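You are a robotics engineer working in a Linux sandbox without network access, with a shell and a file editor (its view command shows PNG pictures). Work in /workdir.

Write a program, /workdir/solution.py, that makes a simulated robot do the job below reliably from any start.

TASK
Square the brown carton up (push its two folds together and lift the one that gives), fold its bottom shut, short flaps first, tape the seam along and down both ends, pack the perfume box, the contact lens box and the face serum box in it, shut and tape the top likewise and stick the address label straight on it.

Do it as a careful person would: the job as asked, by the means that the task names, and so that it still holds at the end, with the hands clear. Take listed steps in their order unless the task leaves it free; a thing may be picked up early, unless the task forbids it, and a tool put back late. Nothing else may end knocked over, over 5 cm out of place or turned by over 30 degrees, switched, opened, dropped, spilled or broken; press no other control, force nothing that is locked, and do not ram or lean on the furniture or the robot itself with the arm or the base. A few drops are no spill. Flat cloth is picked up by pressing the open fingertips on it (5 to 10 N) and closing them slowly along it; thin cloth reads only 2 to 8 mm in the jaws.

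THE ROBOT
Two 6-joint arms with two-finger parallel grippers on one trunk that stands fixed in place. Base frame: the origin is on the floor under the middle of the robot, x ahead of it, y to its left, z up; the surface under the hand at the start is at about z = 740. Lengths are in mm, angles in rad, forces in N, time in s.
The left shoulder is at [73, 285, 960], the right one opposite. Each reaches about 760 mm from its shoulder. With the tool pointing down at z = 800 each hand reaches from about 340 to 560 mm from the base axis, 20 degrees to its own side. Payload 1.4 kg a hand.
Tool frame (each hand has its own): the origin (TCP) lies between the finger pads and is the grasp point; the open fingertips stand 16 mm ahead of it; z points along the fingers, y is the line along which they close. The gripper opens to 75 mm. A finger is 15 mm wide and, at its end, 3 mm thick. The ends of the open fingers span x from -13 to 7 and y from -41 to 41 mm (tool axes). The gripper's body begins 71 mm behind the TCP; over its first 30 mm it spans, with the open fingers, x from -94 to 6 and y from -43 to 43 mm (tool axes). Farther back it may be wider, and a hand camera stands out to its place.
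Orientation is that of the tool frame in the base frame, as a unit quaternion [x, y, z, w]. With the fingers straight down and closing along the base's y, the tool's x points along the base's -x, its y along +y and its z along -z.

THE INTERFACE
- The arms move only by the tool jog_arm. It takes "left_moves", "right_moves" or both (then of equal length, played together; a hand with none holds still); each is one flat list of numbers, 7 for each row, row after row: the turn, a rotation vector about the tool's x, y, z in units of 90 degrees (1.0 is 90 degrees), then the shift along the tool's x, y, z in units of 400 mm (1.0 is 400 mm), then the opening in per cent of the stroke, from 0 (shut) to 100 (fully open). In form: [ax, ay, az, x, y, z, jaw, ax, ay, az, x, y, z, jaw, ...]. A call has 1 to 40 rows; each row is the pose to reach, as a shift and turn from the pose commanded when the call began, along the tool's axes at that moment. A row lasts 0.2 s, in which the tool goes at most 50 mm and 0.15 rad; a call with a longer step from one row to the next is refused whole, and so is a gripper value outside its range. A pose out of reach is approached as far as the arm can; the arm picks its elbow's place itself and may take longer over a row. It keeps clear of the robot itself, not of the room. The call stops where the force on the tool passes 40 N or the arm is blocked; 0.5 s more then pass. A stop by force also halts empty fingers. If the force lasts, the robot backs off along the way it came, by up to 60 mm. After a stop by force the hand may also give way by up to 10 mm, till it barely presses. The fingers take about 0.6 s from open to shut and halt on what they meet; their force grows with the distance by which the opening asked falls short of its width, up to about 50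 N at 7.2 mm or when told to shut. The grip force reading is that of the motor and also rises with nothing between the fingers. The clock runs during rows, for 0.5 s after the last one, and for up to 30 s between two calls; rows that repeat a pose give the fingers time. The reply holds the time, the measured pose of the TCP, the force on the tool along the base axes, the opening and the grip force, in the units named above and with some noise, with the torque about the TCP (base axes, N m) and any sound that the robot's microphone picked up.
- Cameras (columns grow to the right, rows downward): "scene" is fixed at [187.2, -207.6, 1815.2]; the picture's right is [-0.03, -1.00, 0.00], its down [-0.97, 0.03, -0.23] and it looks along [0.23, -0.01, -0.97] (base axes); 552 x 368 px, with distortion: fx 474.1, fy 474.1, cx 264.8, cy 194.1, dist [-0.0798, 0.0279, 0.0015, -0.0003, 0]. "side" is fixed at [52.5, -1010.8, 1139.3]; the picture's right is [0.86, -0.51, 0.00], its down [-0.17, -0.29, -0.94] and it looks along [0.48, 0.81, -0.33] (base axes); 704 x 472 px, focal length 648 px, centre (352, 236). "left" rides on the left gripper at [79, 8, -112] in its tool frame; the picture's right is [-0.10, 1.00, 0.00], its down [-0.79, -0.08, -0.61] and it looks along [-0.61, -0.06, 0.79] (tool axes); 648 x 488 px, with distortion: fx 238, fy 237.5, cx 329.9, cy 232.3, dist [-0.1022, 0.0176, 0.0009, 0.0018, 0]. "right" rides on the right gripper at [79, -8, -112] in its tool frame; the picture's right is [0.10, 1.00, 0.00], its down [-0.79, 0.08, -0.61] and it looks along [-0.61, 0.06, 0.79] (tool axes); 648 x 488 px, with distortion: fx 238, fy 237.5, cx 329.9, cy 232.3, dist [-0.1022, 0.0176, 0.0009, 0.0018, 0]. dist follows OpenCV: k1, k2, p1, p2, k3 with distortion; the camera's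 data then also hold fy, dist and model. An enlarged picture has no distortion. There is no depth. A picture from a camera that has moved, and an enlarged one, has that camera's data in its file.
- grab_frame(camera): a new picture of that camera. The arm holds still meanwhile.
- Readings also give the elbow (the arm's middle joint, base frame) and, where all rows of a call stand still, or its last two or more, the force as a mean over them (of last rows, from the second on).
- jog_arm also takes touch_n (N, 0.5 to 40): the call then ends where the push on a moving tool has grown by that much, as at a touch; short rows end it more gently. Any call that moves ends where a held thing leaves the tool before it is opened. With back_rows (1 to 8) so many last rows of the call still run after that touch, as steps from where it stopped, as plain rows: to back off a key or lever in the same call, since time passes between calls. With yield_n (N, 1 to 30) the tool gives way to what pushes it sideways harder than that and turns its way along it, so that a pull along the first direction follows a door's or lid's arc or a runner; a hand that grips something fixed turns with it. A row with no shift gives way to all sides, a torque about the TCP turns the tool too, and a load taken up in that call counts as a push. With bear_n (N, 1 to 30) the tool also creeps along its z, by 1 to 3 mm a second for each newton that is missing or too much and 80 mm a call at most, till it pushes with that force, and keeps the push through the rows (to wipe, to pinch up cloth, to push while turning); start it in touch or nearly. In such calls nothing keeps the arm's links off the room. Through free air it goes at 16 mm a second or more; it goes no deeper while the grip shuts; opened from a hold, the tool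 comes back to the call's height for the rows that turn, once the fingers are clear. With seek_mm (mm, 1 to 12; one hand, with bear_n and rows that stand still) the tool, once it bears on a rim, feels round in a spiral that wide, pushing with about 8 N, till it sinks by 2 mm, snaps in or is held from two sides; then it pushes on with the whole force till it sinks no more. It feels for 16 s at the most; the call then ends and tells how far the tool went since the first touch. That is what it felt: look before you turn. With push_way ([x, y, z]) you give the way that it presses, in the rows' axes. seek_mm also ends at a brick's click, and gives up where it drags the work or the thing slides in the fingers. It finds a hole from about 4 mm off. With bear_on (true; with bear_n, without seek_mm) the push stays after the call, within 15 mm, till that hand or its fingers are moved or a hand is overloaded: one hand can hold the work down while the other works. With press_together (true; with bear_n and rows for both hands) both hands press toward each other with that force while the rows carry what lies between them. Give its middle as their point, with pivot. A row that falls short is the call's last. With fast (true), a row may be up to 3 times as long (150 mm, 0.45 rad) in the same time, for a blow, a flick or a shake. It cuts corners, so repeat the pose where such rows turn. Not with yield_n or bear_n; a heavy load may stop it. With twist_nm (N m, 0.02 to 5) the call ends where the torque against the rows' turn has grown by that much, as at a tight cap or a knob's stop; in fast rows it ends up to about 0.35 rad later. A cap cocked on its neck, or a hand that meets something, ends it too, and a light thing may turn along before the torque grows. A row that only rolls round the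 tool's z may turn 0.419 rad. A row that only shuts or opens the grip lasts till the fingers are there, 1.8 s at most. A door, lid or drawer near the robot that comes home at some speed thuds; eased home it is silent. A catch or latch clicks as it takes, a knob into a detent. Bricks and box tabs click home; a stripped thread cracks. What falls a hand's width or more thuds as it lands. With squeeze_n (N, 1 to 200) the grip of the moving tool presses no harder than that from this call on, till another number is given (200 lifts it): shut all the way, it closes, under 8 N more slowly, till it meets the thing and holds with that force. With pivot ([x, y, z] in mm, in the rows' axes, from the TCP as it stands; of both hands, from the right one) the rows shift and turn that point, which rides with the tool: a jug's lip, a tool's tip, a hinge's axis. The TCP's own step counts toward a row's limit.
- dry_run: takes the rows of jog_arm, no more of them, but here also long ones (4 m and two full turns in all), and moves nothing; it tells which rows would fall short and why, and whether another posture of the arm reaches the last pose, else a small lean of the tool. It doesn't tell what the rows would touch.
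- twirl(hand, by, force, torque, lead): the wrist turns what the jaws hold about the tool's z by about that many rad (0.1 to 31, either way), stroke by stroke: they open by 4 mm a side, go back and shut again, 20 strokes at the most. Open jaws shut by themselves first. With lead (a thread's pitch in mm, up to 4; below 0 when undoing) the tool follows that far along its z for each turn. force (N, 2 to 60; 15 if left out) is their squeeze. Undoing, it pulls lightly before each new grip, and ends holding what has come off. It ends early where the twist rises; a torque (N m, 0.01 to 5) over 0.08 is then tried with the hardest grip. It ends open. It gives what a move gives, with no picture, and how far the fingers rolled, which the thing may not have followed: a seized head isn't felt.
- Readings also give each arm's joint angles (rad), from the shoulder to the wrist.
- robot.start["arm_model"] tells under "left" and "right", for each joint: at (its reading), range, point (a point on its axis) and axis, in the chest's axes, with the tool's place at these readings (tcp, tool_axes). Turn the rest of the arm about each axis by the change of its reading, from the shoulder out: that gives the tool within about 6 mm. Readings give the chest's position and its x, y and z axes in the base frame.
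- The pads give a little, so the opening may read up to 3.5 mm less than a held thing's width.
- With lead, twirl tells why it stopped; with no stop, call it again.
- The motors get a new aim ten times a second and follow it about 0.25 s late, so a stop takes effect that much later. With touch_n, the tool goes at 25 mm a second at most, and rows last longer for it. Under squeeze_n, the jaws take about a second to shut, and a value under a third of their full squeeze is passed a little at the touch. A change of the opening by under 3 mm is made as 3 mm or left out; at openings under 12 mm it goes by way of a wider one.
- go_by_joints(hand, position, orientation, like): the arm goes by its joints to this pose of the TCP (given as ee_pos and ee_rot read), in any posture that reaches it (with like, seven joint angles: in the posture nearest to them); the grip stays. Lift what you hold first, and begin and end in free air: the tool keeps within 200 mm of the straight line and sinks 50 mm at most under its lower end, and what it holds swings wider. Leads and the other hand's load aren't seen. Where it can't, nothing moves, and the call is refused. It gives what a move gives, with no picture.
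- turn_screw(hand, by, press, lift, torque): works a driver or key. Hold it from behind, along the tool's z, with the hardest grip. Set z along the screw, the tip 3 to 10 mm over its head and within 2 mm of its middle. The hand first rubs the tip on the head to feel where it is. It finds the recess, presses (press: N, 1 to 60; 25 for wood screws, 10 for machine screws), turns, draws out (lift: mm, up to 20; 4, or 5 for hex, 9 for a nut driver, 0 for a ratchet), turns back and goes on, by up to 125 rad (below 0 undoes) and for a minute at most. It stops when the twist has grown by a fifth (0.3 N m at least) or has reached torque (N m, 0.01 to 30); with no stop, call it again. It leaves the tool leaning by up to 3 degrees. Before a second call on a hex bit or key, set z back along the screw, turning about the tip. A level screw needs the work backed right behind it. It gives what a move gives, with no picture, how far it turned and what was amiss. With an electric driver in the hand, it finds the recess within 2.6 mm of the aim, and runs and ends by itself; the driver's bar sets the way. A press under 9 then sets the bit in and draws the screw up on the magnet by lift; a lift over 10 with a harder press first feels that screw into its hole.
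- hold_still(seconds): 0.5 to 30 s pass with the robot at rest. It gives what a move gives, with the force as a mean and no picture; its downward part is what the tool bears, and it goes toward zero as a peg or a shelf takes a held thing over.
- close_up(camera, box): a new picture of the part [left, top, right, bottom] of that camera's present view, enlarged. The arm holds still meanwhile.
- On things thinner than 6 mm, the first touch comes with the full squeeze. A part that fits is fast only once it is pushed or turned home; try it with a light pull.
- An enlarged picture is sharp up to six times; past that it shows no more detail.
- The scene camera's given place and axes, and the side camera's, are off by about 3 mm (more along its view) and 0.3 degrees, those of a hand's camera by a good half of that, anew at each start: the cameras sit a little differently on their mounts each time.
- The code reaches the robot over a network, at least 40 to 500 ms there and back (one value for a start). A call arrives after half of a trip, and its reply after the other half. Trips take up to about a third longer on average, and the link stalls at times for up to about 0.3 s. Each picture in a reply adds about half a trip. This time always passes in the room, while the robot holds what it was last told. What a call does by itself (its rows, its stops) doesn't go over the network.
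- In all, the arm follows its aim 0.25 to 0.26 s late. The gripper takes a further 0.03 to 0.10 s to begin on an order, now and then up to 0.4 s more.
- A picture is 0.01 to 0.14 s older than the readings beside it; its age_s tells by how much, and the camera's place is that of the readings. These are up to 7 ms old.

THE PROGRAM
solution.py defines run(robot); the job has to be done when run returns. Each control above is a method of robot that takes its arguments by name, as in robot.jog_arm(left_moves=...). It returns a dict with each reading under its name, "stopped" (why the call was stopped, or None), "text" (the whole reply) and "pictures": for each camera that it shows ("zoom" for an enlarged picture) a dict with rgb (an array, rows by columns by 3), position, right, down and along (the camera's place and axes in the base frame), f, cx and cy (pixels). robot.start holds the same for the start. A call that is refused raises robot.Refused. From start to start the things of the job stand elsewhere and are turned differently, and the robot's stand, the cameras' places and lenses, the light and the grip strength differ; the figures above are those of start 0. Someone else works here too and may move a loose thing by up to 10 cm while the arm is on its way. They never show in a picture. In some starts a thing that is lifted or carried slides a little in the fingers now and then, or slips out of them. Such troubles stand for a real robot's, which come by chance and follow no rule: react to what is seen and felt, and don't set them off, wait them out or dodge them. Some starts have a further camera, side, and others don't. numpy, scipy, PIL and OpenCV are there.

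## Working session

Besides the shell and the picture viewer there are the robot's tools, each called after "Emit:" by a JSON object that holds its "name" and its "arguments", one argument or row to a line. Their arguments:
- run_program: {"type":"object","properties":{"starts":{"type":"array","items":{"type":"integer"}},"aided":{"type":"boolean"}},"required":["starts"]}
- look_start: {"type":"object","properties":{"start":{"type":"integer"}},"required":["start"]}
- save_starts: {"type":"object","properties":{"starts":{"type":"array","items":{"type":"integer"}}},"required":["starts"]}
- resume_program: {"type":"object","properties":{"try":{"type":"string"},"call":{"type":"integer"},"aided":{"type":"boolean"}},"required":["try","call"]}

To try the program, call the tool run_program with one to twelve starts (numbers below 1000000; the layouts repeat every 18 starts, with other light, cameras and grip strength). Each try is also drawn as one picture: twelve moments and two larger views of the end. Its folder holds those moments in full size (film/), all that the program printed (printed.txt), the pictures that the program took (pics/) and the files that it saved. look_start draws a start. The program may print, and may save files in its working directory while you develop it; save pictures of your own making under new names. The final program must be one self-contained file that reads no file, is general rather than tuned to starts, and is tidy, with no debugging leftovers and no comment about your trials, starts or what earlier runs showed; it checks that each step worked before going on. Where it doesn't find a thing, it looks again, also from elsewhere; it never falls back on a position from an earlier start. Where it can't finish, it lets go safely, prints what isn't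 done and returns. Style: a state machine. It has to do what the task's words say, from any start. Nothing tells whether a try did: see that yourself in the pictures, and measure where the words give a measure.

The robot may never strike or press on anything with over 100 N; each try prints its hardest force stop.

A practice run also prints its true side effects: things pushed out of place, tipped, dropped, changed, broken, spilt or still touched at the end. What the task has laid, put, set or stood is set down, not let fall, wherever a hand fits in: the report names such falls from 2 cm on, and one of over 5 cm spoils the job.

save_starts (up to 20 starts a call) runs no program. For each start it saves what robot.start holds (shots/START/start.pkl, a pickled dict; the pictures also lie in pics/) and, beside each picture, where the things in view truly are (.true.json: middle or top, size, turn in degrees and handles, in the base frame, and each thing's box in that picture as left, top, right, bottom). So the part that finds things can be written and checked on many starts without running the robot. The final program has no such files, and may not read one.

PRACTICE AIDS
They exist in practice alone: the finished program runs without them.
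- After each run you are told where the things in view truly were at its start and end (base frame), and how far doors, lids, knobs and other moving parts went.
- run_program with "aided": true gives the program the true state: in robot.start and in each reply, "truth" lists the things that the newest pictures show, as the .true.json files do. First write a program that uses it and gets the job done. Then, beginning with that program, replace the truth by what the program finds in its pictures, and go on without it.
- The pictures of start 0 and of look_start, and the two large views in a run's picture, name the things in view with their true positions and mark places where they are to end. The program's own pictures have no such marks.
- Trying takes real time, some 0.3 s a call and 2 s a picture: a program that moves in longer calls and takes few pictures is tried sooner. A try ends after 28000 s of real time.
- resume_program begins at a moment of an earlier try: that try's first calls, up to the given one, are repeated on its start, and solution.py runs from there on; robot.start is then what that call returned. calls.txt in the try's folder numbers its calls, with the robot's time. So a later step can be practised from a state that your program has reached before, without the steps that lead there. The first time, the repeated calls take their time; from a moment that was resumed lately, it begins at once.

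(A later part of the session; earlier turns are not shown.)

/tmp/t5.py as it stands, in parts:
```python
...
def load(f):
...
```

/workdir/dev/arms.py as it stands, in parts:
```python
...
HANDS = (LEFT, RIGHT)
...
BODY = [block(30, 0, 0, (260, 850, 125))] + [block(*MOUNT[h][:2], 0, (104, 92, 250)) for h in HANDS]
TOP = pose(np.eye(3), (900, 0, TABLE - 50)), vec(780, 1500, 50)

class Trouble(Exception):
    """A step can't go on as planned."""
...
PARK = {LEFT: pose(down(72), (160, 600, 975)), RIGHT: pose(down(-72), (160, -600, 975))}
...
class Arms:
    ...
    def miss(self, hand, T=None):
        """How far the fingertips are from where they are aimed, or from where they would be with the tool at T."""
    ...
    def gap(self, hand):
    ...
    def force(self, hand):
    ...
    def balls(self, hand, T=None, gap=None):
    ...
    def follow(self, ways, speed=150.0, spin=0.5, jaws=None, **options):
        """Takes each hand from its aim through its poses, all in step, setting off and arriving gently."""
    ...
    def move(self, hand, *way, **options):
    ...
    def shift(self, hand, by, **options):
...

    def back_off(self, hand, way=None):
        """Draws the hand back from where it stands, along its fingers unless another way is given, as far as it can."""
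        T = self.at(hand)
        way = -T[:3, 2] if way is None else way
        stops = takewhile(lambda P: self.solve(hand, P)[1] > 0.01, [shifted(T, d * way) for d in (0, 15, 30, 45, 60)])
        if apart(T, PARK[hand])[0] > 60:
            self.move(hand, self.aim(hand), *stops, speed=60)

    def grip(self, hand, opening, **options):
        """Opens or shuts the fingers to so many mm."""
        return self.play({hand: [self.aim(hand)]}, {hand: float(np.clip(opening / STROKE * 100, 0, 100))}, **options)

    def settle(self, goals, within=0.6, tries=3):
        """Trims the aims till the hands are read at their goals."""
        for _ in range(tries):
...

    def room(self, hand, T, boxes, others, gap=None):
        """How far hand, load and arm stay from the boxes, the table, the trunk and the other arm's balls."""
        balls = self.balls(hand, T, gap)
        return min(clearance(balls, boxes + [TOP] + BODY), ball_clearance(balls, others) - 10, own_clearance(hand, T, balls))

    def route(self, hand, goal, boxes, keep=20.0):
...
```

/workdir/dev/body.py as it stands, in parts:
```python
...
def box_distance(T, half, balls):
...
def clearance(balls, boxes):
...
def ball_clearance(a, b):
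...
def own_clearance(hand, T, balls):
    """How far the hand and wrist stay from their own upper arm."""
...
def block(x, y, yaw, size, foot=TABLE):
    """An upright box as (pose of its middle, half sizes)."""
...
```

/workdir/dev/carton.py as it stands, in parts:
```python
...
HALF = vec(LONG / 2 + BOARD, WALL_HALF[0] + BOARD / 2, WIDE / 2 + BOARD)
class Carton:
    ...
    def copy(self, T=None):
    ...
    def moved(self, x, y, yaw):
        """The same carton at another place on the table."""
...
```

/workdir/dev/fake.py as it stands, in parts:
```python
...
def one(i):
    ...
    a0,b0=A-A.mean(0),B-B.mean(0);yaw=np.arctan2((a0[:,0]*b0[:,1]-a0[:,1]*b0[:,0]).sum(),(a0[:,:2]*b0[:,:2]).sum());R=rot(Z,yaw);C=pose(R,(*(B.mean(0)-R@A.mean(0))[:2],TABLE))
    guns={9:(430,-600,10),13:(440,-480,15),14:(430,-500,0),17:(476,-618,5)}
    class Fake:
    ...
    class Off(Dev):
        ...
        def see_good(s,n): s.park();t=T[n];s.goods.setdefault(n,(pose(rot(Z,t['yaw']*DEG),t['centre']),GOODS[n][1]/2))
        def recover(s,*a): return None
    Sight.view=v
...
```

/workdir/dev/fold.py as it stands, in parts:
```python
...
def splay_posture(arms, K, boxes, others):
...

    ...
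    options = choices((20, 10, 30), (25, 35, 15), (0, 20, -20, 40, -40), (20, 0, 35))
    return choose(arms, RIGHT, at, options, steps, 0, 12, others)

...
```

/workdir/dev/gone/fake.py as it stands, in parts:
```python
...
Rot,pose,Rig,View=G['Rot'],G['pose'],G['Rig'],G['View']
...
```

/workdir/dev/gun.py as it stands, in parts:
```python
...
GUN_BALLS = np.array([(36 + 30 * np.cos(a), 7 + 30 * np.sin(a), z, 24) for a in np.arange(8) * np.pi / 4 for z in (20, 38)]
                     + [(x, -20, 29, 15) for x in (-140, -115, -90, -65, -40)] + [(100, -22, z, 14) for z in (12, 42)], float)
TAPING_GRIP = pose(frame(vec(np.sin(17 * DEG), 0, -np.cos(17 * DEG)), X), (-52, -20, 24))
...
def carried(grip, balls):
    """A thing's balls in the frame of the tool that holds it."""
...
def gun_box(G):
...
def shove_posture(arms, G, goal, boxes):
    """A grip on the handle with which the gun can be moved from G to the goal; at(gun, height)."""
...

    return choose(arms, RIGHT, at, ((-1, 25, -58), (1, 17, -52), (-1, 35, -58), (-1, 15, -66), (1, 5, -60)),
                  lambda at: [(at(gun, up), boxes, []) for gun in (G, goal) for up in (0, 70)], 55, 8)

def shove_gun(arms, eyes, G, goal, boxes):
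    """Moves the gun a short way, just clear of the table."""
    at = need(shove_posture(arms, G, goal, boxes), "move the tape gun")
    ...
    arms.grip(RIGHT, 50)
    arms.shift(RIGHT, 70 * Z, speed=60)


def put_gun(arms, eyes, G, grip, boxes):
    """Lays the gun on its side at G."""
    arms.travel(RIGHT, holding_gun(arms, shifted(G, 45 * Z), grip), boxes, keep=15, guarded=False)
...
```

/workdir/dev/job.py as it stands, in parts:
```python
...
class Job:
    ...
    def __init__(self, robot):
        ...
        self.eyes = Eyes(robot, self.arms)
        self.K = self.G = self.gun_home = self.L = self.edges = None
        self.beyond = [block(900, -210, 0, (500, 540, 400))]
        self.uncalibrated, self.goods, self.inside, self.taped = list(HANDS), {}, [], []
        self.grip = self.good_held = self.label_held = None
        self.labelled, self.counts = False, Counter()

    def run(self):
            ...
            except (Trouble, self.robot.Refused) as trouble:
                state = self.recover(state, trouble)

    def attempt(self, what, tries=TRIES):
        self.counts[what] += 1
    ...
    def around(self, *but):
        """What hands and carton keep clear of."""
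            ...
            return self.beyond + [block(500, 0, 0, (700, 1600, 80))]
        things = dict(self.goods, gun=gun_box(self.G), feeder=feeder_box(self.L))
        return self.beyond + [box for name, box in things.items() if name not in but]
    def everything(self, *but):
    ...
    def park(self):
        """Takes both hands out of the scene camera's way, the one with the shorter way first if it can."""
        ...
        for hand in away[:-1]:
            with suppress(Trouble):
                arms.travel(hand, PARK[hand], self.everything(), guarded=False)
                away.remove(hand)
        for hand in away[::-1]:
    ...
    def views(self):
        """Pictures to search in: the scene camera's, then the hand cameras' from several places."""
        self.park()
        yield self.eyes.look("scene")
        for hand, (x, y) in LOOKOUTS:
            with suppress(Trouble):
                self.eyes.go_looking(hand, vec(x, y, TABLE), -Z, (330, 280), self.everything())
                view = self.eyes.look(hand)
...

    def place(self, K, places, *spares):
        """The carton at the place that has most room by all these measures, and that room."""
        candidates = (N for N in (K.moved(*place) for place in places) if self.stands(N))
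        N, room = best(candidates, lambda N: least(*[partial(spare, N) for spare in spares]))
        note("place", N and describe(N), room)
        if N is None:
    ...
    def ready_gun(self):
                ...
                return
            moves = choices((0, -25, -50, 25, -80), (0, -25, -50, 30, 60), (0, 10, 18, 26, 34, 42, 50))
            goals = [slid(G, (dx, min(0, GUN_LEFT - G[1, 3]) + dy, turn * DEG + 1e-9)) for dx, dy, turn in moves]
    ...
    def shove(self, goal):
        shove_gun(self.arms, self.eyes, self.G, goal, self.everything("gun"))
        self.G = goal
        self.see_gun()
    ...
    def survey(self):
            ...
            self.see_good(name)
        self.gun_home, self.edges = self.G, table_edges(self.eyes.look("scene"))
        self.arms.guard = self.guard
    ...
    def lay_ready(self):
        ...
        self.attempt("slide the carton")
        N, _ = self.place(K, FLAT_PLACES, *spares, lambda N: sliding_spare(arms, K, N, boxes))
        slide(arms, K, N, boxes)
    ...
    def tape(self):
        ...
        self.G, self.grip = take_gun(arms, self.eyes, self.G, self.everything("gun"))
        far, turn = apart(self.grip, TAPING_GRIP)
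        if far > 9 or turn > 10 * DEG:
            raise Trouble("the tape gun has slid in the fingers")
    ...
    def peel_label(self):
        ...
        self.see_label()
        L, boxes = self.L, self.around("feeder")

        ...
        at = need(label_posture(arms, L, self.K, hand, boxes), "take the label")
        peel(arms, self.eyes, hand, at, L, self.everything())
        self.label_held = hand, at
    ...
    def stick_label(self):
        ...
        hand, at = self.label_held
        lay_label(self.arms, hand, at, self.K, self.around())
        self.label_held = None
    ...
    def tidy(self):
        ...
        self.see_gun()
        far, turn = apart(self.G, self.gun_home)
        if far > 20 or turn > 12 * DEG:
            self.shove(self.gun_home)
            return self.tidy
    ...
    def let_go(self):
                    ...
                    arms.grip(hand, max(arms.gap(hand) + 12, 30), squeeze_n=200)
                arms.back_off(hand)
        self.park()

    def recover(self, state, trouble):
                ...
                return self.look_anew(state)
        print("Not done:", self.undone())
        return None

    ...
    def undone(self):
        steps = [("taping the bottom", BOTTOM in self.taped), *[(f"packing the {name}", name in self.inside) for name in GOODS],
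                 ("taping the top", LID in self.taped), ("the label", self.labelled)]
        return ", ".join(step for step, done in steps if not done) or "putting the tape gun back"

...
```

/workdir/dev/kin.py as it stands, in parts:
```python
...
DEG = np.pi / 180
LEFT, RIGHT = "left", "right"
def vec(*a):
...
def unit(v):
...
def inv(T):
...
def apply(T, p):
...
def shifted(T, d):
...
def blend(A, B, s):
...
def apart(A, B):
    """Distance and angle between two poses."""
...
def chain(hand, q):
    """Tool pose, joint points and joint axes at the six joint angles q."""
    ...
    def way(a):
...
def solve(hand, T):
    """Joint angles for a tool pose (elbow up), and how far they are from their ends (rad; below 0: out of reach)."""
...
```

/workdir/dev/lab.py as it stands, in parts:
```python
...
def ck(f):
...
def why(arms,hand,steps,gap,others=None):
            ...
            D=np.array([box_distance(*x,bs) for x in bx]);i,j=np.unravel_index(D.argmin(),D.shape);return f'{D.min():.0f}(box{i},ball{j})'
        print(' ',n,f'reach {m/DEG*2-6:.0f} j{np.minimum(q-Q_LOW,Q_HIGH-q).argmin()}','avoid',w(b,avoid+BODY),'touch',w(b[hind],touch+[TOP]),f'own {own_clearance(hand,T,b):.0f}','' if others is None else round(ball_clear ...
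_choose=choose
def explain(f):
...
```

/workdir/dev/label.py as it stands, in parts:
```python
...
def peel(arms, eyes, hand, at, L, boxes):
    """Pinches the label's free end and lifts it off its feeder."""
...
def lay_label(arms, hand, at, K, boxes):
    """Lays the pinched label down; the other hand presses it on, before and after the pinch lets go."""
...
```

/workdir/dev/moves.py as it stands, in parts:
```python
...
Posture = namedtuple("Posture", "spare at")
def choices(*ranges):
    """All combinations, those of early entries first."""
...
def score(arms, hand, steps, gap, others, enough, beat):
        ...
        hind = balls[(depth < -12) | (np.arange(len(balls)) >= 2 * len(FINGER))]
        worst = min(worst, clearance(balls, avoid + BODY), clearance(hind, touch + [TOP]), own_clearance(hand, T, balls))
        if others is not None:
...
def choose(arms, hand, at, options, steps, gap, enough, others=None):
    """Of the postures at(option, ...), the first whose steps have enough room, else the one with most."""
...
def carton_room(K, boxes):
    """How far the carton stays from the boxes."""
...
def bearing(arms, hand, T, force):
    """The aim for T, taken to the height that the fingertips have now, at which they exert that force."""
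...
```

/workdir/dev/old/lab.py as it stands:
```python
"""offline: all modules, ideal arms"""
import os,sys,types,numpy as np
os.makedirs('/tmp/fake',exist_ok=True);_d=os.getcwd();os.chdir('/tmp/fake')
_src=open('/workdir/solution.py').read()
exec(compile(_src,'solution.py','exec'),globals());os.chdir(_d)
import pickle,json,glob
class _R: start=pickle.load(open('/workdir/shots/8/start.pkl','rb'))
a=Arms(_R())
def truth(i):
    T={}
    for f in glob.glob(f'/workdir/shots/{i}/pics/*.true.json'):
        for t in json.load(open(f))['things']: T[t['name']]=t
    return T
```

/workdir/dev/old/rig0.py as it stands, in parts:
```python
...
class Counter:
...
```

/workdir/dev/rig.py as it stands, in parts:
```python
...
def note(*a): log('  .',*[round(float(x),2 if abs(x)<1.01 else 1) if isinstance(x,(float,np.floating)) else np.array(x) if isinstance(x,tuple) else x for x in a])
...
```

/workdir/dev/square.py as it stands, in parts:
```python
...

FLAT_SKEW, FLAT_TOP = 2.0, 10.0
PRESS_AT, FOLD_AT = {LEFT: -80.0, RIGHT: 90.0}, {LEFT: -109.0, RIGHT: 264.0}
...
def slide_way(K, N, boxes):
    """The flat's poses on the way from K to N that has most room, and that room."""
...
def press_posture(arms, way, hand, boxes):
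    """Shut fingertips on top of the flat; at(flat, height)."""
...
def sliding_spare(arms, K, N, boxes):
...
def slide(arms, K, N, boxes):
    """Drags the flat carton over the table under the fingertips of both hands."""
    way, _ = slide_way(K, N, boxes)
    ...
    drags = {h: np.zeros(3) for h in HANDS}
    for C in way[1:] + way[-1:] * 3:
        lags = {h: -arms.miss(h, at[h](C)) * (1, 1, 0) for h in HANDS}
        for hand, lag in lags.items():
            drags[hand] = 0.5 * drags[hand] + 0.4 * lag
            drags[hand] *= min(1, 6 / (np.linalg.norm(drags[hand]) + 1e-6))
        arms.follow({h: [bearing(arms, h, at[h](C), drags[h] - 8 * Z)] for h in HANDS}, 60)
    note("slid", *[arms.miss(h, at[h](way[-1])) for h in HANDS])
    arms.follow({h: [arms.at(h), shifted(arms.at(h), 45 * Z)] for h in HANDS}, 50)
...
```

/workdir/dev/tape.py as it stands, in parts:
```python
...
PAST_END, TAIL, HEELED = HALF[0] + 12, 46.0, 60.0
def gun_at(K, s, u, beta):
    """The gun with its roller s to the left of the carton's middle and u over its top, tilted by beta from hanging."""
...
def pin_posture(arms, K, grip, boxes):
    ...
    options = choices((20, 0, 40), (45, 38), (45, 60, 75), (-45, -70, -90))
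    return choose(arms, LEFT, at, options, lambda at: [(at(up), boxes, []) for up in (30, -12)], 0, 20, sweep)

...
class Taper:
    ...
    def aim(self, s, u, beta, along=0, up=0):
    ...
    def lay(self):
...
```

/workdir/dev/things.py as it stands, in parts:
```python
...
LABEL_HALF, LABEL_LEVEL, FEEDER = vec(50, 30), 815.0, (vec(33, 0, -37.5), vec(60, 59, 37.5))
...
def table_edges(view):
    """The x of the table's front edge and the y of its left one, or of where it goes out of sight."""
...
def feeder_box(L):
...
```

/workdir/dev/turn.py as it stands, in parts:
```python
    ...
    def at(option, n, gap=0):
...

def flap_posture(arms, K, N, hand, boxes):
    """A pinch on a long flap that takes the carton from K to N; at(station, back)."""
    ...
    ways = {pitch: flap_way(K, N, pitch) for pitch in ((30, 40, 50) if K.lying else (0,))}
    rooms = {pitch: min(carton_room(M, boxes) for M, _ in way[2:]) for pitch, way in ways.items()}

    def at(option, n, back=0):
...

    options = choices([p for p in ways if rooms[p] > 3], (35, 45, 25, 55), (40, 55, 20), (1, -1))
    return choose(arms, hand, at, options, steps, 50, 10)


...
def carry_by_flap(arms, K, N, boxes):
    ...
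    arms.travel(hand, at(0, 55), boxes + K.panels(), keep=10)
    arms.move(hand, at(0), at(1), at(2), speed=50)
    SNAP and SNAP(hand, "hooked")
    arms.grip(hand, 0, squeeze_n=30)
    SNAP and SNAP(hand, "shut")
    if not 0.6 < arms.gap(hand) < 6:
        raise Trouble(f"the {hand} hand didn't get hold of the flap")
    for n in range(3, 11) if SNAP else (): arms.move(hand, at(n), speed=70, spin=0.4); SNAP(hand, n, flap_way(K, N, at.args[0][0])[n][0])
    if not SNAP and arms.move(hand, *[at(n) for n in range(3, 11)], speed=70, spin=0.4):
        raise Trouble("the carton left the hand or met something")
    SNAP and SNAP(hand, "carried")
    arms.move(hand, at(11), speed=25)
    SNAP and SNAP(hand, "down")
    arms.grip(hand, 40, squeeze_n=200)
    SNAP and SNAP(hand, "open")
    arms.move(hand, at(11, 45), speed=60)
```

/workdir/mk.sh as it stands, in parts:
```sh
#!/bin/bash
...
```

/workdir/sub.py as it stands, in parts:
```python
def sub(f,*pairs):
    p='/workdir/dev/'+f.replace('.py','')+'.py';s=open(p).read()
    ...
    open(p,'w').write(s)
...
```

```bash
cd /workdir
cat > /tmp/e.py <<'E'
from sub import *
sub('arms','''TOP = pose(''','''BERTH = [block(30, 0, 0, (294, 880, 138))] + BODY[1:]
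TOP = pose(''',
'''        return min(clearance(balls, boxes + [TOP] + BODY), ball_clearance(balls, others) - 10, own_clearance(hand, T, balls))
''','''        return min(clearance(balls, boxes + [TOP]), ball_clearance(balls, others) - 10, self.own_room(hand, T, balls))
''','''    def room(self, hand''','''    def own_room(self, hand, T, balls):
        """How far the balls stay from their own upper arm, and from the berth that the motors keep round the trunk."""
        read = chain(hand, self.solve(hand, T)[0])[0] @ inv(T)
        return min(clearance(np.column_stack([apply(read, balls[:, :3]), balls[:, 3]]), BERTH), own_clearance(hand, T, balls))

    def room(self, hand''')
between('arms','''    def back_off(''','''    def grip(''','''    def back_off(self, hand, way=None):
        """Draws the hand back from where it stands, as far as it can: along its fingers unless a way is given, else upward."""
        T = self.at(hand)
        room = min(self.own_room(hand, T, self.balls(hand, T)), 10) - 1

        def free(P):
            return self.solve(hand, P)[1] > 0.01 and self.own_room(hand, P, self.balls(hand, P)) > room

        ways = (-T[:3, 2] if way is None else way, unit(Z - T[:3, 2]), Z)
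        stops = max((list(takewhile(free, [shifted(T, d * w) for d in (0, 15, 30, 45, 60)])) for w in ways), key=len)
        if apart(T, PARK[hand])[0] > 60:
            self.move(hand, self.aim(hand), *stops, speed=60)

''')
sub('moves','clearance(balls, avoid + BODY), clearance(hind, touch + [TOP]), own_clearance(hand, T, balls))','clearance(balls, avoid), clearance(hind, touch + [TOP]), arms.own_room(hand, T, balls))')
sub('lab',"w(b,avoid+BODY)","w(b,avoid)","{own_clearance(hand,T,b):.0f}","{arms.own_room(hand,T,b):.0f}")
sub('gun','((-1, 25, -58), (1, 17, -52), (-1, 35, -58), (-1, 15, -66), (1, 5, -60)),\n                  lambda at','options, lambda at',
 '    return choose(arms, RIGHT, at, options,','    options = (-1, 25, -58), (1, 17, -52), (-1, 35, -58), (-1, 15, -66), (1, 5, -60), (-1, 45, -58), (1, 28, -52), (-1, 53, -58)\n    return choose(arms, RIGHT, at, options,',
 '"""Moves the gun a short way, just clear of the table."""','"""Moves the gun a short way, just clear of the table. Returns where it lay."""',
 '''    arms.shift(RIGHT, 70 * Z, speed=60)


def put_gun''','''    arms.shift(RIGHT, 70 * Z, speed=60)
    return G


def put_gun''')
sub('job','(0, -25, -50, 30, 60), (0, 10','(0, -25, -50, 30, 60, 100), (0, 10',
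'''        shove_gun(self.arms, self.eyes, self.G, goal, self.everything("gun"))
''','''        self.gun_places.append(shove_gun(self.arms, self.eyes, self.G, goal, self.everything("gun")))
''','''        far, turn = apart(self.grip, TAPING_GRIP)
''','''        self.gun_places.append(self.G)
        far, turn = apart(self.grip, TAPING_GRIP)
''','self.K = self.G = self.gun_home = self.L = self.edges = None','self.K = self.G = self.L = self.edges = None',
'self.uncalibrated, self.goods, self.inside, self.taped = list(HANDS), {}, [], []','self.uncalibrated, self.goods, self.inside, self.taped, self.gun_places = list(HANDS), {}, [], [], []',
'self.gun_home, self.edges = self.G, table_edges(','self.edges = table_edges(',
'apart(self.G, self.gun_home)','apart(self.G, self.gun_places[0])','self.shove(self.gun_home)','self.shove(self.gun_places[0])',
'''        return dict(self''' if 0 else 'things = dict(self.goods, gun=gun_box(self.G), feeder=feeder_box(self.L))','things = dict(self.goods, gun=gun_box(self.G), feeder=feeder_box(self.L), label=(self.L, vec(*LABEL_HALF, 3)))',
'self.around("feeder")','self.around("feeder", "label")','peel(arms, self.eyes, hand, at, L, self.everything())','peel(arms, self.eyes, hand, at, L, self.everything("label"))',
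'lay_label(self.arms, hand, at, self.K, self.around())','lay_label(self.arms, hand, at, self.K, self.around("label"))',
'def place(self, K, places, *spares):','def place(self, K, places, *spares, enough=2.0):','for spare in spares]))\n        note("place"','for spare in spares]), enough)\n        note("place"',
'lambda N: sliding_spare(arms, K, N, boxes))','lambda N: sliding_spare(arms, K, N, boxes) + 5, enough=7)',
'''                arms.back_off(hand)
        self.park()''','''                with suppress(Trouble):
                    arms.back_off(hand)
        self.park()''',
'''        self.park()
        return None

    # -------- trouble''','''        self.park()
        self.tidied = True
        return None

    # -------- trouble''',
'self.labelled, self.counts = False, Counter()','self.labelled, self.tidied, self.counts = False, False, Counter()',
'''("the label", self.labelled)]
        return ", ".join(step for step, done in steps if not done) or "putting the tape gun back"''','''("the label", self.labelled), ("putting the tape gun back", self.tidied)]
        return ", ".join(step for step, done in steps if not done)''',
'''                state = self.recover(state, trouble)
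''','''                state = self.recover(state, trouble)
        print(f"Not done: {self.undone()}." if self.undone() else "The carton is packed, taped and labelled.")
''','''        print("Not done:", self.undone())
        return None''','''        return None''')
sub('square','''    for C in way[1:] + way[-1:] * 3:
        lags = {h: -arms.miss(h, at[h](C)) * (1, 1, 0) for h in HANDS}
        for hand, lag in lags.items():
            drags[hand] = 0.5 * drags[hand] + 0.4 * lag
            drags[hand] *= min(1, 6 / (np.linalg.norm(drags[hand]) + 1e-6))
        arms.follow({h: [bearing(arms, h, at[h](C), drags[h] - 8 * Z)] for h in HANDS}, 60)
''','''    for n in [*range(1, 9), 8, 8, 8]:
        aims = {}
        for hand in HANDS:
            T = at[hand](way[n])
            travel = (T - at[hand](way[max(n - 3, 0)]))[:3, 3]
            T = shifted(T, travel * min(2, SLACK / (np.linalg.norm(travel) + 1e-6)))
            drags[hand] = 0.5 * drags[hand] - 0.4 * arms.miss(hand, T) * (1, 1, 0)
            drags[hand] *= min(1, 6 / (np.linalg.norm(drags[hand]) + 1e-6))
            aims[hand] = [bearing(arms, hand, T, drags[hand] - 8 * Z)]
        arms.follow(aims, 60)
''','FLAT_SKEW, FLAT_TOP = 2.0, 10.0','FLAT_SKEW, FLAT_TOP, SLACK = 2.0, 10.0, 7.0',
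'"""Drags the flat carton over the table under the fingertips of both hands."""','"""Drags the flat carton over the table under the fingertips of both hands, which lead it by their slack."""')
sub('turn','''    rooms = {pitch: min(carton_room(M, boxes) for M, _ in way[2:]) for pitch, way in ways.items()}
''','''    rooms = {pitch: flap_room(way, boxes) for pitch, way in ways.items()}
    pitches = [pitch for pitch in ways if rooms[pitch] >= min(0, *[max(rooms.values())])]
''','''    options = choices([p for p in ways if rooms[p] > 3], (35, 45, 25, 55), (40, 55, 20), (1, -1))
    return choose(arms, hand, at, options, steps, 50, 10)
''','''    if rooms[pitches[0]] < -10:
        return Posture(rooms[pitches[0]], None)
    found = choose(arms, hand, at, choices(pitches, (35, 45, 25, 55), (40, 55, 20), (1, -1)), steps, 50, 10)
    return Posture(min(found.spare, rooms[found.at.args[0][0]] + 4), found.at)
''','min(0, *[max(rooms.values())])','min(0, max(rooms.values()))','''def flap_posture(''','''def flap_room(way, boxes):
    """The carton's room on such a way, less what it may stray from it once it has left its place."""
    late = [M for M, _ in way[6:11]]
    late += [A.copy(blend(A.T, B.T, 0.5)) for A, B in zip(late, late[1:]) if way[0][0].lying]
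    return min(*(carton_room(M, boxes) - 3 for M, _ in way[2:6]), *(carton_room(M, boxes) - (16 if way[0][0].lying else 6) for M in late))


def flap_posture(''')
between('turn','''    arms.move(hand, at(0), at(1), at(2), speed=50)''',None,'''    arms.move(hand, at(0), at(1), at(2), speed=50)
    arms.grip(hand, 0, squeeze_n=30)
    if not 0.6 < arms.gap(hand) < 6:
        raise Trouble(f"the {hand} hand didn't get hold of the flap")
    if arms.move(hand, *[at(n) for n in range(3, 11)], speed=70, spin=0.4):
        raise Trouble("the carton left the hand or met something")
    note("carried", arms.miss(hand))
    back = np.zeros(3)
    if arms.miss(hand)[2] > 15:
        back = -35 * N.far
        arms.move(hand, shifted(at(10), 70 * Z), shifted(at(10), 70 * Z + back), shifted(at(10), back), speed=50)
    arms.move(hand, shifted(at(11), back), speed=25)
    note("down", arms.miss(hand), arms.force(hand))
    arms.grip(hand, 40, squeeze_n=200)
    arms.move(hand, shifted(at(11, 45), back), speed=60)
''')
E
python3 /tmp/e.py; echo 'def run(robot): Dev(robot).run()' > dev/main.py; ./mk.sh; sed -i 's/17:(476,-618,5)/17:(476,-691,12),16:(464,-441,30)/; s/guns={9:(430,-600,10)/guns={9:(481,-605,8)/' dev/fake.py;  OMP_NUM_THREADS=1 python3 dev/fake.py | cut -c1-300
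```

```text
0 cpu 3 sim 69 place 320 -275 L yaw 0 skew 2 [0 0 0 0] -2.8 | !! need slide the carton 0 ((20, 26, -35, 0),) | !! lay_ready no room to slide the carton ['slide', 'need_', 'need'] 32
1 cpu 31 sim 1225 aside face serum box [385. 305.] -1.4 | aside face serum box [385. 305.] -1.8
2 cpu 19 sim 1141 
3 cpu 22 sim 1155 
4 cpu 25 sim 1088 place 365 -110 U yaw 38 skew 90 [45 87 45 87] -9.0 | !! stick_label the right hand can't reach that far ['lay_label', 'dab', 'move', 'follow', 'play'] 513
5 cpu 10 sim 28 place 350 -275 L yaw 0 skew 2 [0 0 0 0] -7.2 | !! need slide the carton -7 ((20, 26, 35, 30),) | !! lay_ready no room to slide the carton ['slide', 'need_', 'need'] 12
6 cpu 20 sim 1080 aside contact lens box [330. 215.] -0.8 | place 365 -110 U yaw 38 skew 90 [45 87 45 87] -9.0
7 cpu 25 sim 1124 place 365 -110 U yaw 38 skew 90 [45 87 45 87] -9.0 | !! stick_label the right hand can't reach that far ['lay_label', 'dab', 'move', 'follow', 'play'] 533
8 cpu 24 sim 1063 place 365 -110 U yaw 38 skew 90 [45 87 45 87] -9.0 | !! stick_label the right hand can't reach that far ['lay_label', 'dab', 'move', 'follow', 'play'] 503
9 cpu 40 sim 1237 place 320 -160 S yaw -8 skew 85 [0 0 0 0] -0.72 | place 330 -110 U yaw -30 skew 90 [0 0 0 0] -11.2 | aside face serum box [440. 170.] -1.2 | place 325 -80 U yaw 38 skew 90 [45 87 45 87] -9.0
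10 cpu 3 sim 26 gun goal 42.0 [25. 42.] -8.1 | !! need move the tape gun -8 ((-1, 15, -66),) | !! clear_table no room to move the tape gun ['ready_gun', 'shove', 'shove_gun', 'need_', 'need'] 12
11 cpu 47 sim 1138 place 320 -210 L yaw 0 skew 2 [0 0 0 0] -0.43 | place 320 -210 L yaw 0 skew 2 [0 0 0 0] -0.43 | place 365 -110 U yaw 38 skew 90 [45 87 45 87] -9.0 | !! stick_label the right hand can't reach that far ['lay_label', 'dab', 'move', 'follow', 'play'] 543
12 cpu 25 sim 1141 place 405 -110 U yaw 38 skew 90 [45 87 45 87] -9.0
13 cpu 19 sim 1178 place 365 -110 U yaw 38 skew 90 [45 87 45 87] -9.0
14 cpu 35 sim 1168 place 385 -140 U yaw 38 skew 90 [45 87 45 87] -9.0
15 cpu 37 sim 1171 place 365 -110 U yaw 38 skew 90 [45 87 45 87] -9.0
16 cpu 20 sim 1155 place 365 -110 U yaw 38 skew 90 [45 87 45 87] -9.0
17 cpu 47 sim 1171 place 310 -30 U yaw -22 skew 90 [0 0 0 0] -1.9 | place 425 -170 U yaw 38 skew 90 [45 87 45 87] -5.3
```

```bash
cd /workdir; cat > /tmp/d1.py <<'E'
exec(open('/workdir/dev/lab.py').read())
f=sorted(glob.glob('/tmp/fake8/fold_longs*'),key=lambda s:int(s.split('_')[-1][:-3]))[-1];J=ck(f);arms=J.arms;K=J.K;K.flaps[K.upper][[0,2]]=45*DEG
arms.load[RIGHT]=carried(TAPING_GRIP, GUN_BALLS)
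for p in ((385,-140,43),(425,-140,43)):
  N=K.moved(*p)
  for stop in ((95, 12, 30),(PAST_END + 10, 15, 50), (PAST_END - 25, -TAIL, HEELED),(PAST_END, -TAIL, HEELED), (PAST_END, -TAIL, 26), (HALF[0] + 45, 60, 15)):
    b=arms.balls(RIGHT,gun_at(N,*stop)@TAPING_GRIP,22);D=box_distance(*BERTH[0],b);print(np.round(stop),round(D.min()),D.argmin(),b[D.argmin()].round(),end='; ')
  print()
arms.load[RIGHT]=None
J=ck('/tmp/fake10/clear_table_12.ck');arms=J.arms;G=J.G;print(G[:2,3],J.edges);explain(lambda:shove_posture(arms,G,G,J.everything('gun')))
for i,f,p in ((0,'lay_ready_32',(350,-275,8)),(5,'clear_table_12',(350,-240,8))):
  J=ck(f'/tmp/fake{i}/{f}.ck');arms=J.arms;K=J.K;boxes=J.around()
  way,r=slide_way(K,K.moved(*p),boxes);print(r);explain(lambda:press_posture(arms,way,LEFT,boxes))
E
python3 /tmp/d1.py | sed 's/array//g'; grep -v "carry\|long\|short" /tmp/fake4/log.txt | tail -8 | cut -c1-150
```

```text
[95 12 30] 100 55 [ 190. -129. 1000.   23.]; [131.  15.  50.] 76 69 [246.  -6. 950.  24.]; [ 96. -46.  60.] -1 55 [144. -81. 900.  23.]; [121. -46.  60.] -1 55 [127. -62. 900.  23.]; [121. -46.  26.] 44 55 [ 179. -118.  945.   23.]; [154.  60.  15.] 115 78 [282. -50. 953.  14.]; 
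[95 12 30] 110 55 [ 230. -129. 1000.   23.]; [131.  15.  50.] 78 55 [174. -69. 979.  23.]; [ 96. -46.  60.] 0 55 [184. -81. 900.  23.]; [121. -46.  60.] -1 55 [167. -62. 900.  23.]; [121. -46.  26.] 56 55 [ 219. -118.  945.   23.]; [154.  60.  15.] 149 78 [322. -50. 953.  14.]; 
[ 371. -417.] [228. 516.]
right ((-1, 15, -66),) -8.2
  0 reach 61 j2 avoid 60(box16,ball4) touch 50(box0,ball0) own -8 
  1 reach 73 j2 avoid 96(box16,ball1) touch 120(box0,ball0) own 32 
  2 reach 61 j2 avoid 60(box16,ball4) touch 50(box0,ball0) own -8 
  3 reach 73 j2 avoid 96(box16,ball1) touch 120(box0,ball0) own 32 
7.577333419759957
left ((20, 26, -35, 0),) 0.3
  0 reach 7 j2 avoid 29(box5,ball7) touch 85(box0,ball0) own 132 
  1 reach 15 j2 avoid 0(box5,ball14) touch 40(box0,ball0) own 125 
  2 reach 83 j5 avoid 46(box6,ball16) touch 40(box0,ball0) own 34 
  3 reach 123 j5 avoid 25(box6,ball16) touch 40(box0,ball0) own 34 
  4 reach 123 j5 avoid 61(box6,ball14) touch 85(box0,ball0) own 34 
10
left ((20, 26, 35, 55),) -27.4
  0 reach 2 j2 avoid 49(box5,ball36) touch 85(box0,ball0) own 142 
  1 reach 11 j2 avoid 29(box5,ball36) touch 40(box0,ball0) own 132 
  2 reach 98 j1 avoid 50(box5,ball45) touch 40(box0,ball0) own 64 
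  3 reach 108 j5 avoid 112(box6,ball45) touch 40(box0,ball0) own -27 
  4 reach 108 j5 avoid 128(box6,ball45) touch 85(box0,ball0) own -20 
  . pin [ 0. -0.  2.] [-0. -0.  0.] [-0. -0. -0.]
check_tape n=489 t=1038 cpu=24
  . tape 1 1 1
peel_label n=491 t=1046 cpu=24
  . label 0.0
stick_label n=498 t=1060 cpu=25
!! stick_label the right hand can't reach that far ['lay_label', 'dab', 'move', 'follow', 'play'] 513
END 1088.4 the label, putting the tape gun back
```

```bash
cd /workdir; ls; wc -l dev/*.py
```

```text
__pycache__
dev
log.txt
mk.sh
pics
runs
shots
solution.py
start0
sub.py
v.py
   275 dev/arms.py
    57 dev/body.py
   231 dev/cam.py
    97 dev/carton.py
   107 dev/eyes.py
    69 dev/fake.py
    37 dev/flat.py
   183 dev/fold.py
   129 dev/gun.py
   553 dev/job.py
   131 dev/kin.py
    38 dev/lab.py
   110 dev/label.py
     1 dev/main.py
    75 dev/moves.py
   110 dev/pack.py
    79 dev/rig.py
   140 dev/sight.py
   189 dev/square.py
   176 dev/tape.py
    85 dev/things.py
   170 dev/turn.py
  3042 total
```

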